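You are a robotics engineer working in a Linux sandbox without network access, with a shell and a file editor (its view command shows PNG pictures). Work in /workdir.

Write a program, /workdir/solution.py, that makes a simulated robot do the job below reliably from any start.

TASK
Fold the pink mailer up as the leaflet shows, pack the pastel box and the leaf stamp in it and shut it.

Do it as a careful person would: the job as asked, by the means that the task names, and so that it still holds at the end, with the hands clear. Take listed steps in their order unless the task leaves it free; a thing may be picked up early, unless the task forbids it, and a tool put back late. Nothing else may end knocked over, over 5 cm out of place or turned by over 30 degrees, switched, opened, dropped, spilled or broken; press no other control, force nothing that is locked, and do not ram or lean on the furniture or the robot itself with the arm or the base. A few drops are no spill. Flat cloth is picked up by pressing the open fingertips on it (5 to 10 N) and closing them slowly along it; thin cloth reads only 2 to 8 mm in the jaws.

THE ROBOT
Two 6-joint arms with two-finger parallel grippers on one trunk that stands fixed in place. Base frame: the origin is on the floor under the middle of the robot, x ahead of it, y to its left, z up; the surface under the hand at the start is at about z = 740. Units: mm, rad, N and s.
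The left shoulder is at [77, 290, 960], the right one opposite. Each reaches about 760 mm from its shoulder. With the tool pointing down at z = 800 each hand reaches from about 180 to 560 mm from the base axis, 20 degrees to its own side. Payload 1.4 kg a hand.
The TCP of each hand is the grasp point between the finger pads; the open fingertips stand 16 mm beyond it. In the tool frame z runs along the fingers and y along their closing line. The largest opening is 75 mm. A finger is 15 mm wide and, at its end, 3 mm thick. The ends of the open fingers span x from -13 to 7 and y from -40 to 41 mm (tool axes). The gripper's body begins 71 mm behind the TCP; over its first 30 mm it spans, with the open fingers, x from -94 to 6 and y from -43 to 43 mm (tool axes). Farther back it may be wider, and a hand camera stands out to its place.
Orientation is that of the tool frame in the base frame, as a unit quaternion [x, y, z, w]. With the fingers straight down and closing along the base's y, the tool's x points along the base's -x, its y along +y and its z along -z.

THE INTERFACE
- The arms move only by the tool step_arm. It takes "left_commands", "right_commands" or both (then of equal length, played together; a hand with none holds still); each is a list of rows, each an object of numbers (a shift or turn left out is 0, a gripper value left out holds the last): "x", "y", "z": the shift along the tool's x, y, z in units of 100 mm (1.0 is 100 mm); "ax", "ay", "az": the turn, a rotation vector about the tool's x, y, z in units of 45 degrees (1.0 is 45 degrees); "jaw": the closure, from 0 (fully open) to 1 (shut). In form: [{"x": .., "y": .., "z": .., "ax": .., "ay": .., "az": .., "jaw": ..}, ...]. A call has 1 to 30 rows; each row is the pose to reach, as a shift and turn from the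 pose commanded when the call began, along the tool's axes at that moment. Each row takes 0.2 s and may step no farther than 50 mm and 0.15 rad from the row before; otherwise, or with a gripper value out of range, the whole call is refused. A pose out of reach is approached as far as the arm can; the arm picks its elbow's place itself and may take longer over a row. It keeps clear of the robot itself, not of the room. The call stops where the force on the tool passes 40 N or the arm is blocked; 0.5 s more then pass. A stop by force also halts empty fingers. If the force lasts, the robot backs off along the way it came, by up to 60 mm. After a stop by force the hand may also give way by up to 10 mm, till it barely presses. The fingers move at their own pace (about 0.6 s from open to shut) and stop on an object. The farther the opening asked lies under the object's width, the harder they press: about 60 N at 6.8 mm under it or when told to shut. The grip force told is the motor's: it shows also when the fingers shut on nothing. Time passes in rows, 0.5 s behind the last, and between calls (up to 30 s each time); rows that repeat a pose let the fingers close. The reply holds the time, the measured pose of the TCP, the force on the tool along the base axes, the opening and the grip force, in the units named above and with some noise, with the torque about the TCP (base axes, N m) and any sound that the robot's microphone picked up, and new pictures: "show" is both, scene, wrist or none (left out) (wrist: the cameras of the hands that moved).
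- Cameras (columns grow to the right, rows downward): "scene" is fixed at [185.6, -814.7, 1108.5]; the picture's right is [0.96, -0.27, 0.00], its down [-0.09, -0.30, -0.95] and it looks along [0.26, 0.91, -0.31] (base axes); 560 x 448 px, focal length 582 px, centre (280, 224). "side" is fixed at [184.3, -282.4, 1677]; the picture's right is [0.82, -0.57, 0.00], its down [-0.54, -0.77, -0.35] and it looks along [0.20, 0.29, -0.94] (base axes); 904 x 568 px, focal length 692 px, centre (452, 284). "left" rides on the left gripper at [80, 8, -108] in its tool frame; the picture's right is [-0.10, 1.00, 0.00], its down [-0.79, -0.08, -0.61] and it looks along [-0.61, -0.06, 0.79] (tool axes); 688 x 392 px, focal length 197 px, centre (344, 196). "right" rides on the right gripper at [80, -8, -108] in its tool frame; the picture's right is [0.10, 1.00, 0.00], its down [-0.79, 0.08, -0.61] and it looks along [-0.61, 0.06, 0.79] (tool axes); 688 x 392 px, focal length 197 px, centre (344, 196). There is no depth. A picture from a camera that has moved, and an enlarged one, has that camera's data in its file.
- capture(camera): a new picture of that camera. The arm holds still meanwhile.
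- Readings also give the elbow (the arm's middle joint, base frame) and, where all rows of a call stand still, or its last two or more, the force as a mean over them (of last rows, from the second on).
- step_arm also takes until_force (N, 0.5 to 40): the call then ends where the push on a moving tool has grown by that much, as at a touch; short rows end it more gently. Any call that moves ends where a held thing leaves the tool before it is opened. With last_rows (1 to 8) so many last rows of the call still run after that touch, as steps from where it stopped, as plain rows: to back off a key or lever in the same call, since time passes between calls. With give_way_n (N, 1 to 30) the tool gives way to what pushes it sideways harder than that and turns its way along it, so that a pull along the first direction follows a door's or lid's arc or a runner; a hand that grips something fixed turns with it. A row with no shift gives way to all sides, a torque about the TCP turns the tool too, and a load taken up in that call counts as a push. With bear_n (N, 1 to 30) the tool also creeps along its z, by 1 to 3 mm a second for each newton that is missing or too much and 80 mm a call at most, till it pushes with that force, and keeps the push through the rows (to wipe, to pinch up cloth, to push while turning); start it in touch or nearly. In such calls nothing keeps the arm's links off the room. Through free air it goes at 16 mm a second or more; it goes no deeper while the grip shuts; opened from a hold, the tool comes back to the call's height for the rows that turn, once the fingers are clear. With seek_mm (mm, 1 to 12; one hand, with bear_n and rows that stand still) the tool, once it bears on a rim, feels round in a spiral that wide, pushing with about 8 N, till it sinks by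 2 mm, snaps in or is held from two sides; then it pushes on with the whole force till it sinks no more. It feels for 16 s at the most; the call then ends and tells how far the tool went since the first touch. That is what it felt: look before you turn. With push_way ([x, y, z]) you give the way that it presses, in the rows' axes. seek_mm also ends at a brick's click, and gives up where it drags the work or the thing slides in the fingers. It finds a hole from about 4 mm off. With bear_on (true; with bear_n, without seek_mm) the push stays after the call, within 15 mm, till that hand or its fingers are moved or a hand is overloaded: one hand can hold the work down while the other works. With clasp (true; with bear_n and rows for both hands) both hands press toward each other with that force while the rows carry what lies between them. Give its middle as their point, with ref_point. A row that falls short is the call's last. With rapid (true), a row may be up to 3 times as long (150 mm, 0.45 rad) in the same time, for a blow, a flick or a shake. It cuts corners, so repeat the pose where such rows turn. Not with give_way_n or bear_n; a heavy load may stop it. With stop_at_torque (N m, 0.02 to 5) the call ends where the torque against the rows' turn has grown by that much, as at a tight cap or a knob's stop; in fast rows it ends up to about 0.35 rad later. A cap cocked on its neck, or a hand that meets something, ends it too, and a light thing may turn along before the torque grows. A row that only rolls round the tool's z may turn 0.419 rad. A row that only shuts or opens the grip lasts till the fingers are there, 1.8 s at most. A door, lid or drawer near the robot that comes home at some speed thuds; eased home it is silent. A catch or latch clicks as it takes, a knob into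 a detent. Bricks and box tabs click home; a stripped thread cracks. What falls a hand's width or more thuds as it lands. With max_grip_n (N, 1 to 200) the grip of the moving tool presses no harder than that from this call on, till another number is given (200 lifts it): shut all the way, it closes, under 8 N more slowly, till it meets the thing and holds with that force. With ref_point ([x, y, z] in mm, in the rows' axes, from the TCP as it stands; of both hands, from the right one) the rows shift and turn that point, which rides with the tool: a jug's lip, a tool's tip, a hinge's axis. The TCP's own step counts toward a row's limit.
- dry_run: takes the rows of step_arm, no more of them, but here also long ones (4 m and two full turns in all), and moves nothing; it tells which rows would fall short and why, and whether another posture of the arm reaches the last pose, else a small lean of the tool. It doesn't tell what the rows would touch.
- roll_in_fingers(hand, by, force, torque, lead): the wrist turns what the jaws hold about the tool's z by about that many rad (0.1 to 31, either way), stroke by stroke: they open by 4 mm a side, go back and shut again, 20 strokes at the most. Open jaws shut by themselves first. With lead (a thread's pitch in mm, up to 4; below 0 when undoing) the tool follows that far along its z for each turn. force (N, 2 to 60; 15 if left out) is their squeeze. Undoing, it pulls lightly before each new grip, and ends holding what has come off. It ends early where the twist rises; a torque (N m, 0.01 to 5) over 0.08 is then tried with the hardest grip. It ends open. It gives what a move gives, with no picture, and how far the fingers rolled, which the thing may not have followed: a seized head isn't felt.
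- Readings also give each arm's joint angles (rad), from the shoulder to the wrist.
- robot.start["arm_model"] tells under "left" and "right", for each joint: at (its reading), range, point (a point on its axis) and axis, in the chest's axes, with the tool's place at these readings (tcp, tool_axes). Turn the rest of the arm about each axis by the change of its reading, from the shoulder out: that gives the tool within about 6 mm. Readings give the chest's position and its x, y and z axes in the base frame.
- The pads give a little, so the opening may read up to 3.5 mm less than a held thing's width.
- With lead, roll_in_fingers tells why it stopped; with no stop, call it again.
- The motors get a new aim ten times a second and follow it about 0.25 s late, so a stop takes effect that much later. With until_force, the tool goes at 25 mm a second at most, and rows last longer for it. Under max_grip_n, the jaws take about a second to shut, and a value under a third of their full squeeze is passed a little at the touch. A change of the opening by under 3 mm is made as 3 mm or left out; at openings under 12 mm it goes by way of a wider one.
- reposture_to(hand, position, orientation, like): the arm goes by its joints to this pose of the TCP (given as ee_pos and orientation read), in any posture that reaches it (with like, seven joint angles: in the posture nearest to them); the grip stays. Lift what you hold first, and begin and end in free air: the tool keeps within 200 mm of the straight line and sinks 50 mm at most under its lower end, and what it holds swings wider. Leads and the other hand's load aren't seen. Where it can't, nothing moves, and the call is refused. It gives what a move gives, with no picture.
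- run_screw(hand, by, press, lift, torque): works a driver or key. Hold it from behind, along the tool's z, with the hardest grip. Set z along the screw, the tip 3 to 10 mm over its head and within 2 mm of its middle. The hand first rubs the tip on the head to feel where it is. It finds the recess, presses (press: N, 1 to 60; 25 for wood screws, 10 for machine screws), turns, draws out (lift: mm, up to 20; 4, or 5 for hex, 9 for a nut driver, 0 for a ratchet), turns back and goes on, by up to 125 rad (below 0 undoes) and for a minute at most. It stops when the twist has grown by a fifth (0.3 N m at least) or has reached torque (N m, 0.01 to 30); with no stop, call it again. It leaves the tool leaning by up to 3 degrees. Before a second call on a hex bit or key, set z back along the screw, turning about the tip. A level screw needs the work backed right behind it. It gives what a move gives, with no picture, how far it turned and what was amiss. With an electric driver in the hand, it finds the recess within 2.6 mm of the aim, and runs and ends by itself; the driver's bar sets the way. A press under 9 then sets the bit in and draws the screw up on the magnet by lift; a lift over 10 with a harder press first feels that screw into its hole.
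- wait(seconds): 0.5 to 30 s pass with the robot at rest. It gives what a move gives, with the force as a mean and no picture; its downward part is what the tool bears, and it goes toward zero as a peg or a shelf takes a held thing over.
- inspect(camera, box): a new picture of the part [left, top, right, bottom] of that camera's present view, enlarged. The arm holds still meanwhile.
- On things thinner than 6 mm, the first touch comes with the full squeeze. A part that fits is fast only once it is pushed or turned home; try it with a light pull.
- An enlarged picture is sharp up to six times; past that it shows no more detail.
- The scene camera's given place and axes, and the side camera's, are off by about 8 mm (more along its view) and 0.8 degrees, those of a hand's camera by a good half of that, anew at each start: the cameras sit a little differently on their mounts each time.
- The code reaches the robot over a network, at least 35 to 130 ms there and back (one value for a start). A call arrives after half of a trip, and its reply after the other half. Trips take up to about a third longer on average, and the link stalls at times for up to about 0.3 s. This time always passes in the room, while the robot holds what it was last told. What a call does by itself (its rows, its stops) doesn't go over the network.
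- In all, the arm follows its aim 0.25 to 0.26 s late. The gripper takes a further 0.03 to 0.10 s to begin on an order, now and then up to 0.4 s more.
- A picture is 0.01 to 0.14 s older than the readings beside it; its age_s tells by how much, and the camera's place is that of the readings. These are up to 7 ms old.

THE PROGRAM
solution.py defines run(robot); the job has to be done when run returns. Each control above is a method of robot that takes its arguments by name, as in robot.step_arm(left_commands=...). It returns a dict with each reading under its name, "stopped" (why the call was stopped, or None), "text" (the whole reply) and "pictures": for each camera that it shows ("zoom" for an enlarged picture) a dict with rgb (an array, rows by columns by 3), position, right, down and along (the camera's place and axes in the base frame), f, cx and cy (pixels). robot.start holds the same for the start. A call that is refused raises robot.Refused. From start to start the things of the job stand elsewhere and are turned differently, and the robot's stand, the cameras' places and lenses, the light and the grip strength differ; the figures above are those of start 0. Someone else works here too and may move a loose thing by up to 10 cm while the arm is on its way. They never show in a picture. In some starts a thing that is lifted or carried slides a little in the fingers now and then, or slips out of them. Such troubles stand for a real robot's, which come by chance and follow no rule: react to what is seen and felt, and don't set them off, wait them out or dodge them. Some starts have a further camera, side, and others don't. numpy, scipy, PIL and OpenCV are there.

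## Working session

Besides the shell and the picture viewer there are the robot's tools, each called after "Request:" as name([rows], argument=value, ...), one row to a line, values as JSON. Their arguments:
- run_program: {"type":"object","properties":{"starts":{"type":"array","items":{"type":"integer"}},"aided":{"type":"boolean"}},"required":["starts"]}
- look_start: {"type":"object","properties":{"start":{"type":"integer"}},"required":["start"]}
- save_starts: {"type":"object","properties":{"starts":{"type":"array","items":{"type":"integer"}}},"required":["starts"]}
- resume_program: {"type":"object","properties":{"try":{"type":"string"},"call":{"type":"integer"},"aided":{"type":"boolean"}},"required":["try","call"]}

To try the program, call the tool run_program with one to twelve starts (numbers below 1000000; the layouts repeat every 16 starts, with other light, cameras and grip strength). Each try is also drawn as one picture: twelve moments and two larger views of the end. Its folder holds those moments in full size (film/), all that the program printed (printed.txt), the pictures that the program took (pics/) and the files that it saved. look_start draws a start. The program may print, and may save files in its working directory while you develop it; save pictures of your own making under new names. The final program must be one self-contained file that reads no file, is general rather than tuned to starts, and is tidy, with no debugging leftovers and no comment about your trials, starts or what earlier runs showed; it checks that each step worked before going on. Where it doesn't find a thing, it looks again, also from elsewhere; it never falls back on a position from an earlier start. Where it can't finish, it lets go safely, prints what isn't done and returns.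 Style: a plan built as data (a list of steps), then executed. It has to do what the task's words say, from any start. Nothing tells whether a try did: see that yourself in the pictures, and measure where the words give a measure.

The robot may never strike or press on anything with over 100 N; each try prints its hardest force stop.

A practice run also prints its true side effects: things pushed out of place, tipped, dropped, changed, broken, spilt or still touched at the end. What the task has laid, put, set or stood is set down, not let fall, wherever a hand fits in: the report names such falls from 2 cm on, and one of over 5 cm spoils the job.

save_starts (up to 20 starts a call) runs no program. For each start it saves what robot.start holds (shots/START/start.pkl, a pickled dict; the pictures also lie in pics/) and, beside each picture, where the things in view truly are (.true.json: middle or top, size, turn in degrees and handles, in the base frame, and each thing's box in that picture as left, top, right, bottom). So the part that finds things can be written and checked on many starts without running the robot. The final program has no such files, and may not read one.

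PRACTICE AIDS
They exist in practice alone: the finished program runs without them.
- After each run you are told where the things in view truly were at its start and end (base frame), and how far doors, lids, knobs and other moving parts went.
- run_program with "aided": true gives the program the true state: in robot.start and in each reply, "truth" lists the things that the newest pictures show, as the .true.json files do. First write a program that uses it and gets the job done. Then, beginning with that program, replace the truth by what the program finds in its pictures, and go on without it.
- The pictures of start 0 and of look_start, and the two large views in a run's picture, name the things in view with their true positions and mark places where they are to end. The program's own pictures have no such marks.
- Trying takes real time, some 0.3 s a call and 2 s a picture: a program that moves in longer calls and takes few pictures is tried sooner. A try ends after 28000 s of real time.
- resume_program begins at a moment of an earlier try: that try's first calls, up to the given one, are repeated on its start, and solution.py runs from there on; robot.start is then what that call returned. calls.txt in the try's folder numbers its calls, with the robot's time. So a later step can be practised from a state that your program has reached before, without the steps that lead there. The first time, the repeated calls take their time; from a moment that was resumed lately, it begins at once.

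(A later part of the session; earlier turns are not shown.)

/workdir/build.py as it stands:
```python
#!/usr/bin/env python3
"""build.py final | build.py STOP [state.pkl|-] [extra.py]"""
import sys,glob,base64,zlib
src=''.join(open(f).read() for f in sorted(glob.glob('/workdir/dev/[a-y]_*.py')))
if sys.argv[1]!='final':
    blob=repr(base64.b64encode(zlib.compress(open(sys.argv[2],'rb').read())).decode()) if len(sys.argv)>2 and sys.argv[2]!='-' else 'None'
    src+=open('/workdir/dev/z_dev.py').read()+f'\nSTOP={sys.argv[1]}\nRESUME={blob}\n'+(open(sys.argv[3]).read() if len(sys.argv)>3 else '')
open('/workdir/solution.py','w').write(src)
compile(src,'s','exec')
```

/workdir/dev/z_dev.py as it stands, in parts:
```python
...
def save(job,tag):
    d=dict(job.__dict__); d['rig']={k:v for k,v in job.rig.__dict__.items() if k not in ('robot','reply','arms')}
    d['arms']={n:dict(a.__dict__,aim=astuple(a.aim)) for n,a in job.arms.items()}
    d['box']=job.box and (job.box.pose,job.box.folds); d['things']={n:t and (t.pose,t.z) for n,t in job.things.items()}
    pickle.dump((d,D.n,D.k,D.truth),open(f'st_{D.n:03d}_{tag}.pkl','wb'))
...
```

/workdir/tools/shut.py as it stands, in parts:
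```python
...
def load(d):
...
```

```bash
cd /workdir && python3 - <<'E'
from PIL import Image
d='runs/099_start281/pics/'
rows=[]
for a,b in ((398,399),(419,420),(443,444)):
    rows.append([Image.open(d+f'{a}_left.png'),Image.open(d+f'{b}_right.png')])
W=Image.new('RGB',(688*2,392*3))
for i,r in enumerate(rows):
    for j,im in enumerate(r): W.paste(im,(688*j,392*i))
W.save('/tmp/w281.png')
E
./build.py 12 && echo built
```

```text
built
```

View /tmp/w281.png

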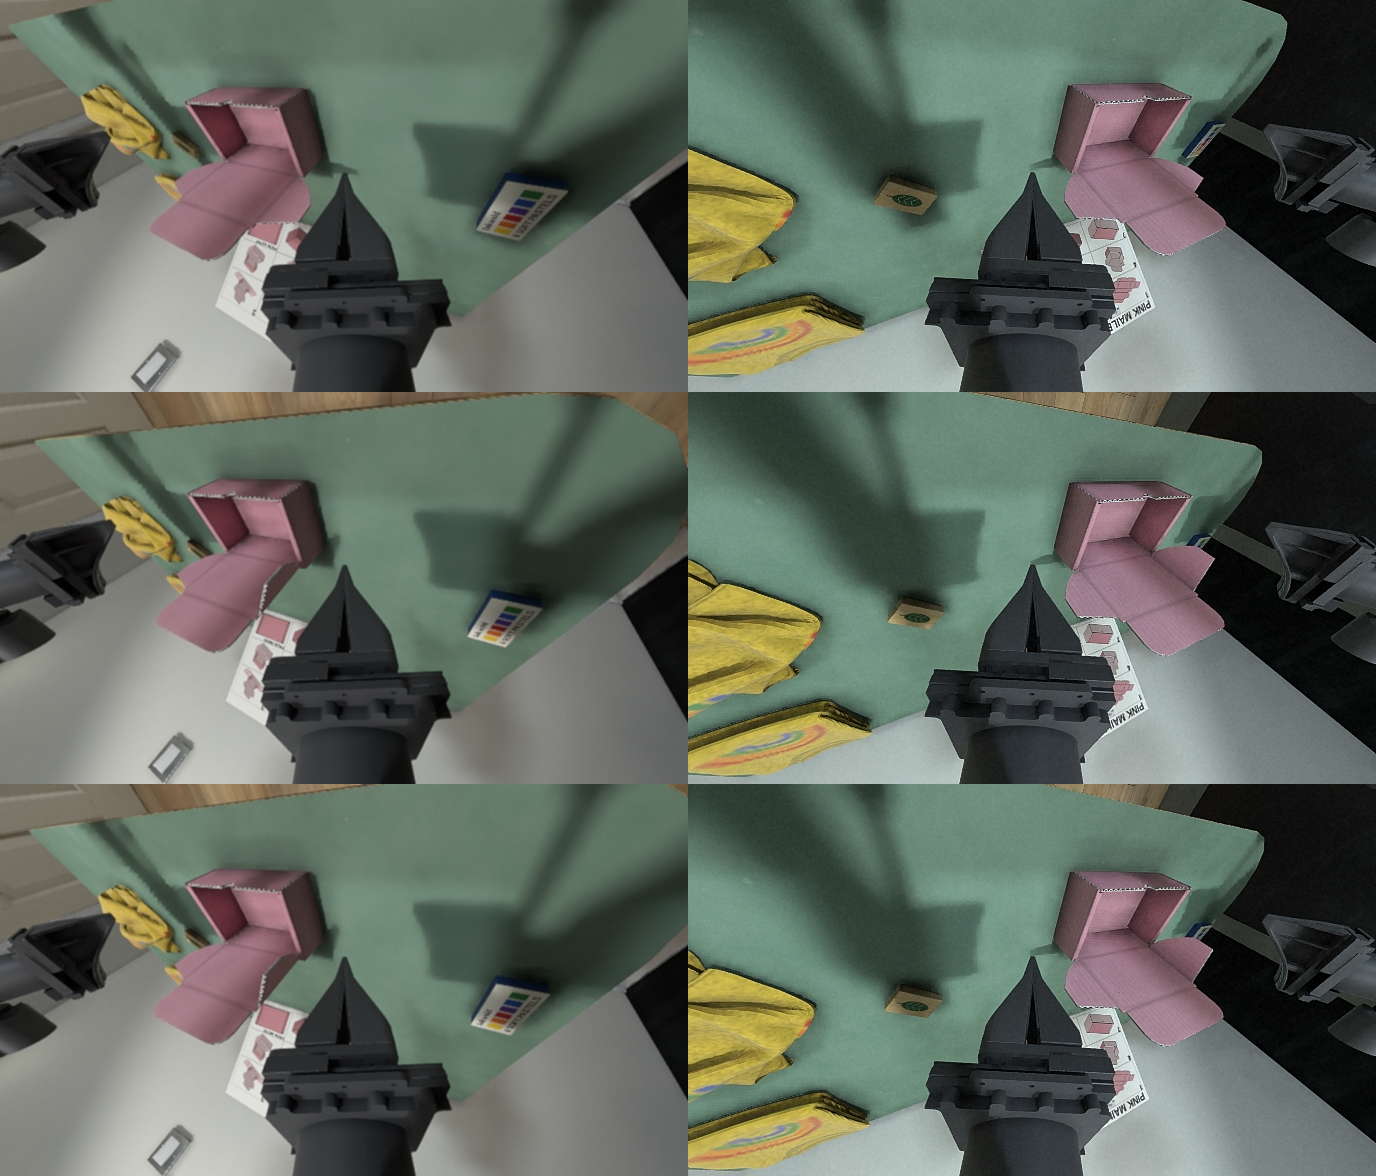

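Request:
run_program(starts=[281], aided=true)

```text
start 281: the program ran to its end; ended at 968 s after 401 calls; force stops 0; side effects: none; picture: runs/100_start281/film.png
truly, at the start (base frame, mm): pink mailer middle [373.0, 29.0, 741.0], turned -110.0 degrees; pastel box middle [479.0, 321.0, 749.0], turned -139.0 degrees; pink mailer inside top [377.0, 28.0, 743.0], turned -110.0 degrees; leaf stamp middle [497.0, -303.0, 749.0], turned 50.0 degrees; pink mailer right inner wall middle [308.0, -145.0, 741.0], turned to -0.0 degrees (shut 90.0, open 0.0); pink mailer right wall top middle [320.0, -114.0, 741.0], turned to -0.0 degrees (shut 90.0, open 0.0); pink mailer right outer wall middle [332.0, -83.0, 741.0], turned to -0.0 degrees (shut 90.0, open 0.0); pink mailer right front ear middle [260.0, -44.0, 741.0], turned to -0.0 degrees (shut 90.0, open 0.0); pink mailer right back ear middle [411.0, -100.0, 741.0], turned to 0.0 degrees (shut 90.0, open 0.0); pink mailer right lid wing middle [491.0, -121.0, 741.0], turned to 0.0 degrees (shut 90.0, open 0.0); pink mailer front wall middle [297.0, 58.0, 741.0], turned to 0.0 degrees (shut 90.0, open 0.0); pink mailer back wall middle [450.0, 0.0, 741.0], turned to -0.0 degrees (shut 90.0, open 0.0); pink mailer lid middle [525.0, -28.0, 741.0], turned to -0.0 degrees (shut 90.0, open 0.0); pink mailer left front ear middle [335.0, 158.0, 741.0], turned to -0.0 degrees (shut 90.0, open 0.0); pink mailer left outer wall middle [415.0, 141.0, 741.0], turned to -0.0 degrees (shut 90.0, open 0.0); pink mailer left back ear middle [486.0, 102.0, 741.0], turned to 0.0 degrees (shut 90.0, open 0.0)
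truly, at the end (base frame, mm): pink mailer middle [360.0, 11.0, 741.0], turned -87.0 degrees; pastel box middle [472.0, 378.0, 749.0], turned -179.0 degrees; pink mailer inside top [364.0, 11.0, 743.0], turned -87.0 degrees; leaf stamp middle [497.0, -303.0, 749.0], turned 50.0 degrees; pink mailer left lid wing middle [389.0, 88.0, 853.0], turned to 93.4 degrees (shut 90.0, open 0.0); pink mailer left wall top middle [356.0, 96.0, 802.0], turned to 92.8 degrees (shut 90.0, open 0.0); pink mailer right lid wing middle [396.0, -63.0, 853.0], turned to 94.3 degrees (shut 90.0, open 0.0); pink mailer right wall top middle [365.0, -74.0, 802.0], turned to 94.1 degrees (shut 90.0, open 0.0); pink mailer left outer wall middle [356.0, 99.0, 772.0], turned to 89.6 degrees (shut 90.0, open 0.0); pink mailer left front ear middle [328.0, 95.0, 770.0], turned to 89.4 degrees (shut 90.0, open 0.0); pink mailer left inner wall middle [356.0, 92.0, 773.0], turned to 86.5 degrees (shut 90.0, open 0.0); pink mailer right outer wall middle [365.0, -78.0, 772.0], turned to 89.6 degrees (shut 90.0, open 0.0); pink mailer right front ear middle [336.0, -76.0, 770.0], turned to 89.4 degrees (shut 90.0, open 0.0); pink mailer left back ear middle [386.0, 97.0, 771.0], turned to 89.4 degrees (shut 90.0, open 0.0); pink mailer right inner wall middle [364.0, -70.0, 772.0], turned to 85.2 degrees (shut 90.0, open 0.0); pink mailer right back ear middle [394.0, -73.0, 771.0], turned to 89.4 degrees (shut 90.0, open 0.0)
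truly, parts that move: pink mailer right inner wall turns from 90 (shut) to 0 (open) degrees: -0 at the start, -0 to 110.4 on the way, 85.2 at the end; pink mailer right wall top turns from 90 (shut) to 0 (open) degrees: -0 at the start, -0 to 98.5 on the way, 94.1 at the end; pink mailer right outer wall turns from 90 (shut) to 0 (open) degrees: -0 at the start, -0.2 to 90.5 on the way, 89.6 at the end; pink mailer right front ear turns from 90 (shut) to 0 (open) degrees: -0 at the start, -27.8 to 156.7 on the way, 89.4 at the end; pink mailer right back ear turns from 90 (shut) to 0 (open) degrees: 0 at the start, -29.5 to 156.6 on the way, 89.4 at the end; pink mailer right lid wing turns from 90 (shut) to 0 (open) degrees: 0 at the start, -0.9 to 167 on the way, 94.3 at the end; pink mailer front wall turns from 90 (shut) to 0 (open) degrees: 0 at the start, 0 to 148.2 on the way, 90.3 at the end; pink mailer back wall turns from 90 (shut) to 0 (open) degrees: -0 at the start, -0.2 to 148.8 on the way, 89.3 at the end
```

```bash
cd /workdir && ls runs/100_start281 | head -80 | tr '\n' ' '; ls -la runs/099_start281; grep -n "CAL" runs/100_start281/log.txt; awk '/STEP 10/,0' runs/100_start281/log.txt | cut -c1-200 | tail -50
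```

```text
calls.txt film film.png find_061l.pkl find_061p.pkl find_066p.pkl find_086p.pkl find_161l.pkl find_161p.pkl glance_312.pkl glance_343.pkl log.txt look_061.pkl look_064.pkl look_090.pkl look_100.pkl look_161.pkl look_164.pkl look_193.pkl look_202.pkl look_218.pkl look_230.pkl look_239.pkl look_251.pkl look_266.pkl look_281.pkl look_294.pkl look_302.pkl look_333.pkl look_368.pkl look_377.pkl look_389.pkl look_401.pkl pics print_080p.pkl printed.txt solution.py st_000_k0.pkl st_064_k1.pkl st_090_k1.pkl st_100_k1.pkl st_164_k2.pkl st_193_k3.pkl st_202_k3.pkl st_218_k4.pkl st_230_k5.pkl st_239_k5.pkl st_251_k6.pkl st_266_k7.pkl st_281_k8.pkl st_294_k9.pkl st_302_k9.pkl st_333_k10.pkl st_368_k11.pkl st_377_k11.pkl st_389_k12.pkl st_401_k13.pkl total 1400
drwxr-xr-x   4 agent agent    4096 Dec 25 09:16 .
drwxr-xr-x 288 agent agent   12288 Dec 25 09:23 ..
-rw-r--r--   1 agent agent    8324 Jan  1  1970 calls.txt
drwxr-xr-x   2 agent agent    4096 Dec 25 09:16 film
-rw-r--r--   1 agent agent 1276836 Jan  1  1970 film.png
drwxr-xr-x   2 agent agent   12288 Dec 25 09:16 pics
-rw-r--r--   1 agent agent     179 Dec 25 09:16 printed.txt
-rw-r--r--   1 agent agent  103665 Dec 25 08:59 solution.py
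2:[44] CAL [377.7  19.7 -21.8] rays 0 views 17 misfit [0.7 0.9 1.5]
9:[56] CAL [376.9  19.7 -21.7] rays 2 views 19 misfit [0.9 1.7 2. ]
38:[144] CAL [375.5   0.9  -4.2] rays 0 views 18 misfit [0.6 1.1 1.4]
45:[156] CAL [374.9   0.6  -4.2] rays 2 views 20 misfit [0.8 1.7 2.4]
[341]   lift_strip 14 ri=11 rt=12 ro=34 | R -29,-178,86 m -5,5,0 f 0,2,-1 w59.6
[342]   lift_strip 15 ri=1 rt=1 ro=14 | R -26,-228,41 m -2,2,2 f 0,0,1 w59.6
[343] GLANCE ro=14 true 14
[344]   bend_strip 8  | R -17,-204,11 m -1,0,3 f 1,0,0
[345]   bend_strip 14 ri=12 rt=68 ro=90 rfe=90 rbe=90 | R -16,-61,73 m 0,-1,3 f 1,2,-5
[346]   roll_wall 9 ri=10 rt=79 | L -11,-32,85 m -1,1,-2 f 0,0,0
[347]   roll_wall 11 rt=98 | L -12,-32,53 m -2,1,-3 f 0,0,-1
[348]   roll_wall 13 M400,16,0,0 | R -8,-91,47 m 0,1,2 f 0,2,-1
[349]   roll_wall 18 M398,16,3,0 ri=62 | L -11,-61,23 m -5,-2,-1 f 1,-2,-2 w21.6
[350]   seat_wall 12  | L -6,-37,5 m -7,6,-1 f 3,-4,-21 w21.2 F25
[351]   seat_wall 13  | R -4,-92,31 m 2,0,3 f 0,2,0
[352]   squeeze 1 ri=64 rt=96 | L -7,-42,7 m -8,2,2 f 4,-14,-21 w21.6 F30 | R -4,-89,32 m 2,3,4 f 0,10,0
[353]   spread 1 ri=110 rt=70 | L -7,-42,6 m -7,5,0 f 4,-13,-21 w43.2 F25
[354]   squeeze 1  | L -6,-36,4 m -6,10,-3 f 4,-3,-24 w43.6 F23 | R -3,-93,30 m 3,-1,2 f 0,1,-1
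[355]   seat_wall 17  | R -32,-77,75 m 0,0,1 f 0,0,0
[356]   seat_wall 20  | R -38,-80,59 m -6,-3,-8 f 1,0,-23 F25
[357]   seat_wall 21 ri=100 rt=79 | L -8,-35,2 m -9,6,-2 f 4,-3,-24 w42.4 F24
[358] TEXT heard: click
[358]   seat_wall 24  | R -35,-76,79 m -3,1,4 f 1,0,0
[359]   spread 1 ri=108 rt=72 B=89 | L -6,-33,3 m -5,13,-5 f 3,-3,-24 w46.4 F24
[360]   seat_wall 20  | R -39,-82,59 m -7,-2,-8 f 0,-1,-23 F24
[361]   seat_wall 21 M399,14,3,0 ri=102 rt=77 | L -7,-32,2 m -8,8,-3 f 4,-5,-25 w45.2 F25
[362] TEXT heard: click
[362]   seat_wall 26 M379,22,15,2 ri=84 rt=96 L=-2 lt=93 | L -26,40,101 m -1,0,1 f 0,0,0 w7.6
[364]   let_go 7 M380,19,15,0 | R -36,-80,78 m -4,0,3 f 1,1,-1
[368] LOOK 382,9,14 err [ 2.5 -9.9 -1.4] F=89+0 B=89-1 L=-1+3 rfe=89-6 rbe=89-3 ro=90-1 rt=95-4 ri=85+4 4s
[368]796s STEP 11 draw the mailer to its workplace
[369]   grip_front 7  | L -55,46,41 m -3,2,-1 f 0,0,-1 w26.0
[370]   grip_front 8  | L -52,44,41 m 0,0,-1 f 0,1,1 w2.4
[371]   drag_mailer 7 M357,11,2,0 | L -65,52,42 m 1,0,0 f 0,0,1 w2.4
[372]   let_go 4  | L -50,44,42 m 1,0,0 f 0,0,1 w24.8
[377] LOOK 360,2,1 err [ 3.5 -9.2 -1.2] F=90-1 rfe=89-6 rbe=89-3 rt=94-4 ri=85+4 2s
[377]819s STEP 11 fold the left wing
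[378]   grip_front 7  | R -53,-45,43 m -1,-1,1 f 0,1,-2 w28.0
[379]   grip_front 8 M359,11,2,0 F=90 | R -53,-46,40 m -2,-2,-2 f 0,0,-7 w2.4
[380]   fold_wing 12  | L 78,109,102 m -1,0,0 f 0,0,0
[382]   fold_wing 13 L=-4 lw=166 | L 45,43,103 m 3,2,0 f 3,-3,-2
[383]   fold_wing 14 L=-2 lw=94 | L 15,163,132 m 0,0,0 f 0,0,0
[385]   let_go 4  | R -53,-45,41 m -1,-1,-1 f 0,0,0 w24.8
[389] LOOK 362,2,1 err [ 3.2 -9.  -1. ] L=-2-0 lw=94-4 rfe=89-6 rbe=89-3 rt=94-3 ri=85+4 3s
[389]869s STEP 12 fold the right wing
[390]   grip_front 7  | L -53,45,41 m -1,1,-1 f 0,0,0 w25.2
[391]   grip_front 8  | L -52,45,41 m 0,1,-1 f 0,0,-7 w2.8
[392]   fold_wing 12  | R 76,-109,101 m -2,0,0 f 0,0,0
[394]   fold_wing 13 rw=167 L=-4 | R 44,-44,103 m 2,-4,0 f 3,3,-2
[395]   fold_wing 14 rw=94 L=-2 | R 14,-162,134 m -1,1,1 f -1,-1,0
[397]   let_go 4  | L -52,43,40 m 0,-1,-2 f 0,1,1 w24.8
[401] LOOK 364,1,2 err [ 3.6 -9.7 -1.4] L=-2+1 rfe=89-6 rbe=89-3 rw=94-1 rt=94-3 ri=85+4 3s
[401] END ok 925s
[401] FINAL M360,11,3,0 P472,378,749,1,0 L497,-303,749,50,0 ri=85 rt=94 ro=90 rfe=89 rbe=89 rw=94 F=90 B=89 L=-2 lfe=89 lo=90 lbe=89 li=86 lt=93 lw=93 T=0
```

```bash
cd /workdir && cat dev/b_arm.py
```

```text
# ----------------------------------------------------------------------------------------------
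# Arms
# ----------------------------------------------------------------------------------------------
WRIST_TO_TCP = vec(44, 0, 166.8)
TCP_TO_TIP = vec(-1, 0, 16)
TIP_CORNER = vec(5.2, 0, 15.7)      # the corner of the shut fingers that their camera sees
JOINT_LOW = vec(-2.58, -1.53, 0.05, -1.535, 0.04, -2.055)
JOINT_HIGH = vec(3.0, 2.05, 3.05, 1.535, 3.1, 2.055)
PLAY = vec(0.2, 0.08, 0.08, 0.05, 0.1, 0.07) * DEG
FRICTION = vec(0.3, 0.95, 0.8, 0.55, 0.55, 0.5) * DEG
STIFFNESS = vec(80, 80, 80, 11, 10, 10)     # N m per rad
DECK_FRONT, DECK_TOP = 161, 861             # the deck that the arms stand on
# Balls round the left hand, from its tips: x, y, z, radius, and the share of the opening that adds
# to y. The last two are its camera and its wrist.
BULGES = np.array([(x, s * y, z, r, s * share) for s in (-1, 1) for x, y, z, r, share in (
    (6, 10, -30, 8, 0.5), (6, 24, -76, 6, 0.5), (-94, 13, -66, 8, 0.5), (6, 43, -95, 3, 0), (-94, 43, -95, 3, 0))]
    + [(85, 7, -138, 21, 0), (-45, 0, -183, 40, 0)])
LENS = {"left": (vec(79.8, 7.8, -108.3), rot([-0.49557, -0.54752, 1.6019])),
        "right": (vec(79.8, -7.8, -108.3), rot([-0.53341, -0.48375, 1.41611]))}


def forward(side, q):
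    """TCP pose at the joint angles q."""
    turn, pitch = rz(-side * q[0]), ry(q[1] + q[2] + q[3])
    wrist = rx(-side * (q[4] - math.pi / 2)) @ rz(-side * q[5])
    p = (vec(20, 0, 0) + ry(q[1]) @ vec(0, 0, 264) + ry(q[1] + q[2]) @ vec(-60, 0, 245)
         + pitch @ (vec(0, 0, 73.5) + wrist @ WRIST_TO_TCP))
    return vec(60, 300 * side, 960) + turn @ p, turn @ pitch @ wrist


def inverse(side, p, R):
    """Joint angles of a TCP pose. Beyond the arm's length, the elbow comes out overstretched."""
    w = p - R @ WRIST_TO_TCP - vec(60, 300 * side, 960)
    heading = math.atan2(w[1], w[0])
    M = rz(-heading) @ R
    pitch = math.atan2(M[0, 2], M[2, 2]) % (2 * math.pi)
    r, z = math.hypot(w[0], w[1]) - 20 - 73.5 * math.sin(pitch), w[2] - 73.5 * math.cos(pitch)
    fore = math.hypot(60, 245)
    c = (r * r + z * z - 264 ** 2 - fore ** 2) / (2 * 264 * fore)
    bend = math.acos(np.clip(c, -1, 0.99)) - 7 * max(c - 0.99, 0)
    shoulder = math.atan2(r, z) - math.atan2(fore * math.sin(bend), 264 + fore * c)
    elbow = bend + math.atan2(60, 245)
    return vec(-side * heading, shoulder, elbow, pitch - shoulder - elbow,
               math.pi / 2 + side * math.asin(np.clip(M[1, 2], -1, 1)),
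               -side * math.atan2(M[1, 0], M[1, 1]))


def strain(side, q, point, force):
    """How far the joints must be commanded beyond q for a point of the tool to push with `force`."""
    def place(q):
        p, R = forward(side, q)
        return p + R @ point
    if not force.any():
        return np.zeros(6)
    return np.array([(place(q + 1e-3 * e) - place(q)) @ force for e in np.eye(6)]) / STIFFNESS


def tip_depth(R, opening=0.0):
    """How far the lowest point of the fingertips lies under their middle."""
    return 5.0 * abs(R[2, 0]) + (1.5 + opening / 2) * abs(R[2, 1]) + 1 - abs(R[2, 2])


def deck_gaps(side, p, R, opening):
    """How far the parts of a hand stay from the deck, given its TCP pose."""
    parts = p + (TCP_TO_TIP + BULGES[:, :3] + BULGES[:, 4:] * (0, opening, 0)) * (1, side, 1) @ R.T
    outside = parts[:, ::2] - (DECK_FRONT, DECK_TOP)
    return np.hypot(*np.maximum(outside, 0).T) + np.minimum(outside.max(1), 0) - BULGES[:, 3]


def sag(q):
    """How much gravity loads each joint, as a share of the shoulder's full load."""
    upper, fore, hand = math.sin(q[1]), math.sin(q[1] + q[2] - 0.24), math.sin(q[1] + q[2] + q[3])
    return vec(0, 0.8 * upper + 0.45 * fore + 0.12 * hand, 0.45 * fore + 0.12 * hand, 0.24 * hand, 0, 0)


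@dataclass
class Aim:
    """A waypoint of a hand. What is left out stays as it was."""
    p: np.ndarray = None        # the end of the working finger's pad
    R: np.ndarray = None
    gap: float = None           # between the pads
    push: np.ndarray = None     # N, at p
    finger: float = None        # which one works: -1 or 1 along the tool's y, 0 for their middle
    shut: bool = None           # the jaws squeeze what keeps them `gap` apart

    def after(self, last):
        aim = Aim(*(old if new is None else new for old, new in zip(astuple(last), astuple(self))))
        if self.p is None:
            aim.p = last.p + last.R[:, 1] * (aim.finger - last.finger) * last.gap / 2
        return aim

    def middle(self):
        return self.p - self.R[:, 1] * self.finger * self.gap / 2

    def point(self):
        """Where p lies in the tool's frame."""
        return TCP_TO_TIP + vec(0, self.finger * self.gap / 2, 0)

    def towards(self, other, t):
        """The aim a share t of the way to another one."""
        start = Aim(finger=other.finger).after(self)
        p, gap, push, finger = (a + t * (b - a) for a, b in (
            (start.p, other.p), (self.gap, other.gap), (self.push, other.push), (self.finger, other.finger)))
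        R = self.R @ rot(t * rotvec(self.R.T @ other.R))
        return Aim(p + R[:, 1] * (finger - other.finger) * gap / 2, R, gap, push, finger, other.shut)


class Arm:
    """One arm. Poses are those of the middle of the fingertips, as they truly stand.

    `errors` holds what the readings leave out: joint offsets (6), the shift (3) and tilt (2) of
    the arm's foot, the shift (3) and turn (3) of the camera on its mount, and the joints' sag."""

    SPREAD = np.r_[[3.0] * 6, 8, 8, 4, 0.4, 0.4, [4.0] * 3, [0.5] * 3, 0.6]

    def __init__(self, name):
        self.name, self.side = name, SIDE[name]
        self.errors = np.zeros(18)
        self.friction = FRICTION.copy()
        self.droop = np.zeros(6)
        self.way = np.zeros(6)       # the way each joint last moved, -1 to 1
        self.trim = np.zeros(6)      # extra joint command found by settling
        self.q = self.sent = self.aim = self.wanted = None

    def foot(self, errors):
        tilt = rot(vec(errors[9], errors[10], 0) * DEG)
        base = vec(60, 300 * self.side, 919)
        return base - tilt @ base + errors[6:9], tilt

    def tip_at(self, q, way, errors):
        p, R = forward(self.side, q + (errors[:6] + errors[17] * sag(q)) * DEG - PLAY * way)
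        shift, tilt = self.foot(errors)
        return shift + tilt @ (p + R @ TCP_TO_TIP), tilt @ R

    def lens_at(self, q, way, errors):
        p, R = self.tip_at(q, way, errors)
        place, axes = LENS[self.name]
        return p + R @ (place - TCP_TO_TIP + errors[11:14]), R @ rot(errors[14:17] * DEG) @ axes

    def tip(self):
        return self.tip_at(self.q, self.way, self.errors)

    def joints_for(self, p, R):
        shift, tilt = self.foot(self.errors)
        q = inverse(self.side, tilt.T @ (p - R @ TCP_TO_TIP - shift), tilt.T @ R)
        q = q - self.errors[:6] * DEG
        return q - self.errors[17] * sag(q) * DEG

    def margins(self, p, R, opening=0.0, strained=0.0):
        """How far (rad, or mm / 200) a pose is from each joint limit and from the robot's deck, both
        truly and as it is commanded."""
        q = self.joints_for(p, R)
        gaps = np.minimum(deck_gaps(self.side, p - R @ TCP_TO_TIP, R, opening),
                          deck_gaps(self.side, *forward(self.side, q + strained), opening))
        return np.r_[q - JOINT_LOW, JOINT_HIGH - q, q[2] - 0.58, gaps / 200]

    def room(self, p, R):
        return self.margins(p, R).min()

    def eased(self, aim):
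        """The aim, with the tool turned as little as it takes to leave the arm room."""
        def lack(turn):
            turned = replace(aim, R=rot(turn) @ aim.R)
            return 0.03 - self.margins(turned.middle(), turned.R, aim.gap, strained)
        turn, strained = ZERO, strain(self.side, self.joints_for(aim.middle(), aim.R), aim.point(), aim.push)
        for _ in range(14):
            now = lack(turn)
            if now.max() < 0.003:
                return replace(aim, R=rot(turn) @ aim.R)
            slopes = np.array([now - lack(turn + 0.01 * e) for e in np.eye(3)]).T[now > 0] / 0.01
            step = np.linalg.solve(slopes.T @ slopes + 0.02 * np.eye(3), slopes.T @ now[now > 0])
            turn = turn + step * min(1, 0.06 / (np.linalg.norm(step) + 1e-9))
        raise Trouble(f"the {self.name} hand cannot reach {np.round(aim.p)}")

    def read(self, reply):
        q = np.delete(np.array(reply[self.name + "_joint angles"], float), 2)
        self.q, self.width = q, reply[self.name + "_gripper_width"]
        self.force = np.array(reply[self.name + "_ft_force"], float)

    def command(self, aim):
        """The row to send for an aim: it leads each joint by its friction and by the push."""
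        eased = self.eased(aim)
        q = self.joints_for(eased.middle(), eased.R)
        step = (q - self.wanted) / (0.12 * DEG)
        way = np.clip(self.way + step, -1, 1)
        self.trim *= np.exp(-np.abs(step) / 30) * (np.abs(way - self.way) < 0.5)
        self.way, self.wanted, self.aim = way, q, aim
        return self.lead()

    def lead(self):
        aim = self.aim
        q = (self.wanted + self.way * (self.friction + PLAY) + self.droop + self.trim
             + strain(self.side, self.wanted, aim.point(), aim.push))
        p, R = forward(self.side, np.clip(q, JOINT_LOW, JOINT_HIGH))
        p[0] += max(4 - deck_gaps(self.side, p, R, aim.gap).min(), 0)
        return p, R, 0.0 if aim.shut else aim.gap

    def lag(self):
        return self.wanted + self.way * PLAY - self.q

    def learn_friction(self, ways, lags):
        """Correct the lead from how far the joints lagged after moves in free air."""
        for j in range(6):
            A = np.c_[ways[:, j], np.ones(len(ways))]
            more, bias = np.linalg.solve(A.T @ A + np.eye(2), A.T @ lags[:, j])
            self.friction[j] += more
            self.droop[j] += bias

    def correct(self, errors):
        """Take on new errors: the same joint angles now mean another pose."""
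        self.errors = errors
        self.aim = Aim(*self.tip_at(self.wanted, np.zeros(6), self.errors), finger=0).after(self.aim)


class Rig:
    """Both arms and the cameras."""

    def __init__(self, robot):
        self.robot = robot
        self.arms = {name: Arm(name) for name in SIDE}
        self.clicks = 0
        self.take(robot.start)
        for arm in self.arms.values():
            arm.aim, arm.sent = Aim(*arm.tip(), arm.width, ZERO, 0, False), forward(arm.side, arm.q)

    def call(self, control, **arguments):
        try:
            reply = getattr(self.robot, control)(**arguments)
        except self.robot.Refused as refusal:
            raise Trouble(f"{control} was refused: {refusal}")
        self.clicks += sum("click" in line for line in reply.get("text", "").splitlines() if "heard" in line)
        return reply

    def take(self, reply):
        self.reply = reply
        for arm in self.arms.values():
            arm.read(reply)
        return reply

    def place(self, name, p, R):
        """Tell an arm its commanded pose outright; rows only tell how that changes."""
        arm = self.arms[name]
        with suppress(Trouble):
            self.take(self.call("reposture_to", hand=name, position=p.tolist(),
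                                orientation=Rotation.from_matrix(R).as_quat().tolist(),
                                like=np.insert(arm.q, 2, 0.0).tolist()))
            arm.sent = p, R

    def anchor(self, name):
        """Aim at where the hand stands."""
        arm = self.arms[name]
        arm.aim = Aim(*arm.tip(), arm.width if arm.aim.shut else None, ZERO, 0).after(arm.aim)
        arm.wanted = arm.joints_for(arm.aim.middle(), arm.aim.R)
        arm.way, arm.trim = np.zeros(6), np.zeros(6)
        self.place(name, *arm.lead()[:2])

    def regain(self, why, moving=()):
        """A stop loses both hands' commanded poses. A hand that had no part in it gets its own back."""
        for name, arm in self.arms.items():
            before, arm.sent = arm.sent, forward(arm.side, arm.q)
            self.place(name, *(arm.sent if name in moving or name + " hand" in why else before))

    def move(self, paths, speed=30.0, hold=0, **options):
        """Run each hand through its aims, at `speed` mm a row. Two hands pass theirs together."""
        paths = {n: p if isinstance(p, list) else [p] for n, p in paths.items()}
        rows = {n: [] for n in paths}
        legs = max(len(p) for p in paths.values())
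        for leg in range(legs):
            ends = {n: (self.arms[n].aim, (p[leg] if leg < len(p) else Aim()).after(self.arms[n].aim))
                    for n, p in paths.items()}
            count = math.ceil(max(max(np.linalg.norm(b.middle() - a.middle()) / speed,
                                      np.linalg.norm(rotvec(a.R.T @ b.R)) / min(0.1, speed * 0.012),
                                      np.linalg.norm(b.push - a.push) / 4, 1) for a, b in ends.values()))
            shares = list(np.arange(1, count + 1) / count)
            if leg == legs - 1 and speed > 12:
                shares[-1:] = [1 - 0.45 / count, 1 - 0.15 / count, 1.0]
            for n, (a, b) in ends.items():
                rows[n] += [self.arms[n].command(a.towards(b, t)) for t in shares]
        try:
            return self.play({n: r + r[-1:] * hold for n, r in rows.items()}, **options)
        except Trouble as stop:
            aims = {n: self.arms[n].aim for n in paths}
            pressing = any(np.linalg.norm(aims[n].push) > 8 and np.linalg.norm(self.miss(n)) < 25 for n in paths)
            if not pressing or "passed its limit" not in str(stop) or "other arm" in str(stop):
                raise
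        for n in paths:     # a push was stopped for its force: press again, more lightly
            self.anchor(n)
        return self.move({n: replace(aim, push=0.7 * aim.push) for n, aim in aims.items()}, 5, hold, **options)

    def play(self, rows, **options):
        """Send commanded TCP poses, halving steps that are too long for one row."""
        k, last = 0, {n: self.arms[n].sent for n in rows}
        while k < len(next(iter(rows.values()))):
            turns = {n: rotvec(last[n][1].T @ rows[n][k][1]) for n in rows}
            if any(np.linalg.norm(rows[n][k][0] - last[n][0]) > 48
                   or np.linalg.norm(turns[n]) > 0.145 for n in rows):
                for n in rows:
                    rows[n].insert(k, ((last[n][0] + rows[n][k][0]) / 2,
                                       last[n][1] @ rot(turns[n] / 2), rows[n][k][2]))
            else:
                last, k = {n: rows[n][k] for n in rows}, k + 1
        size = math.ceil(k / math.ceil(k / 30))
        for first in range(0, k, size):
            commands = {}
            for n in rows:
                (p0, R0), part = self.arms[n].sent, rows[n][first:first + size]
                commands[n + "_commands"] = [
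                    dict(zip(("x", "y", "z", "ax", "ay", "az", "jaw"),
                             map(float, (*(R0.T @ (p - p0) / 100), *(rotvec(R0.T @ R) / (45 * DEG)),
                                         np.clip(1 - opening / 75, 0, 1)))))
                    for p, R, opening in part]
                self.arms[n].sent = part[-1][:2]
            reply = self.take(self.call("step_arm", **commands, **options))
            why = reply["stopped"] or "out of reach" in reply["text"] and "a pose is out of reach"
            if why:
                self.regain(why, rows)
                slipped = re.search(r"row (\d+).*left the tool", why)
                carrying = any(self.arms[n].aim.shut and not self.arms[n].aim.push.any() for n in rows)
                if slipped and not carrying:    # card gave way in a pinch
                    return self.play({n: r[min(first + int(slipped[1]), k - 1):] for n, r in rows.items()}, **options)
                raise Trouble(why)
        return self.reply

    def wait(self, seconds):
        why = self.take(self.call("wait", seconds=seconds))["stopped"]
        if why:
            self.regain(why)
            raise Trouble(why)

    def miss(self, name):
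        arm = self.arms[name]
        return arm.tip()[0] - arm.aim.middle()

    def settle(self, *names, within=0.8):
        """In free air, take out what is left between the wanted and the measured joint angles."""
        for _ in range(4):
            late = [self.arms[n] for n in names if np.linalg.norm(self.miss(n)) > within]
            if not late:
                return
            for arm in late:
                lag = arm.lag()
                off = np.abs(lag) > 0.07 * DEG
                back = off & (lag * arm.way < 0)
                arm.trim = np.where(back, -np.sign(lag) * 0.15 * arm.friction,
                                    arm.trim + off * np.clip(lag, -DEG, DEG))
                arm.way = np.where(back, np.sign(lag), arm.way)
            self.play({arm.name: [arm.lead()] for arm in late})
```

```bash
cd /workdir && cat > solution.py <<'E'
import pickle
from PIL import Image
def run(robot):
    s=robot.start
    pickle.dump({k:v for k,v in s.items() if k!='pictures'},open('start.pkl','wb'))
    for cam in ('left','right','scene'):
        r=robot.capture(camera=cam)
        pickle.dump(r,open(f'cap_{cam}.pkl','wb'))
        for t in r.get('truth') or []:
            if 'wing' in t['name'] or t['name'] in('pink mailer','pink mailer lid','pink mailer back wall'): print(cam,t['name'],t.get('now'),t.get('centre'),t.get('yaw'),t.get('tilt'))
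    r=robot.inspect(camera='left',box=[204,70,484,280])
    Image.fromarray(r['pictures']['zoom']['rgb']).save('zl.png')
    print(s['left_joint angles'],s['left_ee_pos'],s['left_ft_force'],s['right_joint angles'],s['right_ee_pos'],s['right_gripper_width'])
E
```

```text
(no output)
```

Request:
resume_program(try="099_start281", call=375, aided=true)

```text
start 281: the program ran to its end; ended at 878 s after 4 calls; force stops 0; side effects: swap box front is still touched; swap box left dust is still touched; picture: runs/101_start281/film.png
truly, at the start (base frame, mm): pink mailer middle [373.0, 29.0, 741.0], turned -110.0 degrees; pastel box middle [479.0, 321.0, 749.0], turned -139.0 degrees; pink mailer inside top [377.0, 28.0, 743.0], turned -110.0 degrees; leaf stamp middle [497.0, -303.0, 749.0], turned 50.0 degrees; pink mailer right inner wall middle [308.0, -145.0, 741.0], turned to -0.0 degrees (shut 90.0, open 0.0); pink mailer right wall top middle [320.0, -114.0, 741.0], turned to -0.0 degrees (shut 90.0, open 0.0); pink mailer right outer wall middle [332.0, -83.0, 741.0], turned to -0.0 degrees (shut 90.0, open 0.0); pink mailer right front ear middle [260.0, -44.0, 741.0], turned to -0.0 degrees (shut 90.0, open 0.0); pink mailer right back ear middle [411.0, -100.0, 741.0], turned to 0.0 degrees (shut 90.0, open 0.0); pink mailer right lid wing middle [491.0, -121.0, 741.0], turned to 0.0 degrees (shut 90.0, open 0.0); pink mailer front wall middle [297.0, 58.0, 741.0], turned to 0.0 degrees (shut 90.0, open 0.0); pink mailer back wall middle [450.0, 0.0, 741.0], turned to -0.0 degrees (shut 90.0, open 0.0); pink mailer lid middle [525.0, -28.0, 741.0], turned to -0.0 degrees (shut 90.0, open 0.0); pink mailer left front ear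 middle [335.0, 158.0, 741.0], turned to -0.0 degrees (shut 90.0, open 0.0); pink mailer left outer wall middle [415.0, 141.0, 741.0], turned to -0.0 degrees (shut 90.0, open 0.0); pink mailer left back ear middle [486.0, 102.0, 741.0], turned to 0.0 degrees (shut 90.0, open 0.0)
truly, at the end (base frame, mm): pink mailer middle [359.0, 11.0, 741.0], turned -89.0 degrees; pastel box middle [478.0, 379.0, 749.0], turned -179.0 degrees; pink mailer inside top [363.0, 11.0, 743.0], turned -89.0 degrees; leaf stamp middle [497.0, -303.0, 749.0], turned 50.0 degrees; pink mailer left lid wing middle [409.0, 74.0, 855.0], turned to 133.9 degrees (shut 90.0, open 0.0); pink mailer right front ear middle [332.0, -75.0, 771.0], turned to 89.4 degrees (shut 90.0, open 0.0); pink mailer front wall middle [307.0, 10.0, 772.0], turned to 89.9 degrees (shut 90.0, open 0.0); pink mailer right wall top middle [361.0, -74.0, 802.0], turned to 93.7 degrees (shut 90.0, open 0.0); pink mailer right inner wall middle [361.0, -70.0, 772.0], turned to 85.6 degrees (shut 90.0, open 0.0); pink mailer lid middle [426.0, 13.0, 851.0], turned to -9.3 degrees (shut 90.0, open 0.0); pink mailer left wall top middle [357.0, 96.0, 802.0], turned to 92.6 degrees (shut 90.0, open 0.0); pink mailer right outer wall middle [361.0, -78.0, 772.0], turned to 89.5 degrees (shut 90.0, open 0.0); pink mailer left inner wall middle [357.0, 92.0, 773.0], turned to 86.7 degrees (shut 90.0, open 0.0); pink mailer left back ear middle [388.0, 97.0, 772.0], turned to 89.4 degrees (shut 90.0, open 0.0); pink mailer right back ear middle [392.0, -73.0, 772.0], turned to 89.4 degrees (shut 90.0, open 0.0); pink mailer left outer wall middle [357.0, 99.0, 772.0], turned to 89.5 degrees (shut 90.0, open 0.0)
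truly, parts that move: pink mailer right inner wall turns from 90 (shut) to 0 (open) degrees: -0 at the start, -0 to 105.1 on the way, 85.6 at the end; pink mailer right wall top turns from 90 (shut) to 0 (open) degrees: -0 at the start, -0 to 99.4 on the way, 93.7 at the end; pink mailer right outer wall turns from 90 (shut) to 0 (open) degrees: -0 at the start, -0.2 to 90.4 on the way, 89.5 at the end; pink mailer right front ear turns from 90 (shut) to 0 (open) degrees: -0 at the start, -27.6 to 156.6 on the way, 89.4 at the end; pink mailer right back ear turns from 90 (shut) to 0 (open) degrees: 0 at the start, -28 to 156.4 on the way, 89.4 at the end; pink mailer right lid wing turns from 90 (shut) to 0 (open) degrees: 0 at the start, -0.3 to 1.2 on the way, -0.3 at the end; pink mailer front wall turns from 90 (shut) to 0 (open) degrees: 0 at the start, 0 to 148.1 on the way, 89.9 at the end; pink mailer back wall turns from 90 (shut) to 0 (open) degrees: -0 at the start, -0.1 to 148.4 on the way, 89.6 at the end
left pink mailer None [359.0, 11.0, 741.0] -89.0 0
left pink mailer left lid wing 133.9 [409.0, 74.0, 855.0] None None
left pink mailer lid -9.3 [426.0, 13.0, 851.0] None None
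right pink mailer None [359.0, 11.0, 741.0] -89.0 0
right pink mailer left lid wing 133.9 [409.0, 74.0, 855.0] None None
right pink mailer lid -9.3 [426.0, 13.0, 851.0] None None
scene pink mailer None [359.0, 11.0, 741.0] -89.0 0
scene pink mailer left lid wing 133.9 [409.0, 74.0, 855.0] None None
scene pink mailer lid -9.3 [426.0, 13.0, 851.0] None None
[0.452, 0.351, 0.0, 2.562, -0.648, 1.354, 1.522] [383.7, 55.7, 835.8] [-4.9, 0.8, 1.1] [0.649, 0.356, 0.0, 2.33, -0.037, 1.018, -0.819] [308.0, -36.7, 794.4] 2.4
```

```bash
cd /workdir && cp old/final_099.py solution.py && cat tools/lib.py | head -40 && python3 - <<'E'
import pickle,sys
from PIL import Image
d='runs/101_start281/'
ims=[Image.fromarray(pickle.load(open(d+f'cap_{c}.pkl','rb'))['pictures'][c]['rgb']) for c in('left','right','scene')]
z=Image.open(d+'zl.png'); print(z.size)
W=Image.new('RGB',(1376,392+520))
W.paste(ims[0],(0,0));W.paste(ims[1],(688,0));W.paste(z.resize((688,516)),(0,392));W.paste(ims[2],(688,392))
W.save('/tmp/a.png')
E
```

```text
import glob
exec(''.join(open(f).read() for f in sorted(glob.glob('/workdir/dev/[a-y]_*.py'))))
np.set_printoptions(precision=2, suppress=True, linewidth=200)
(688, 392)
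```

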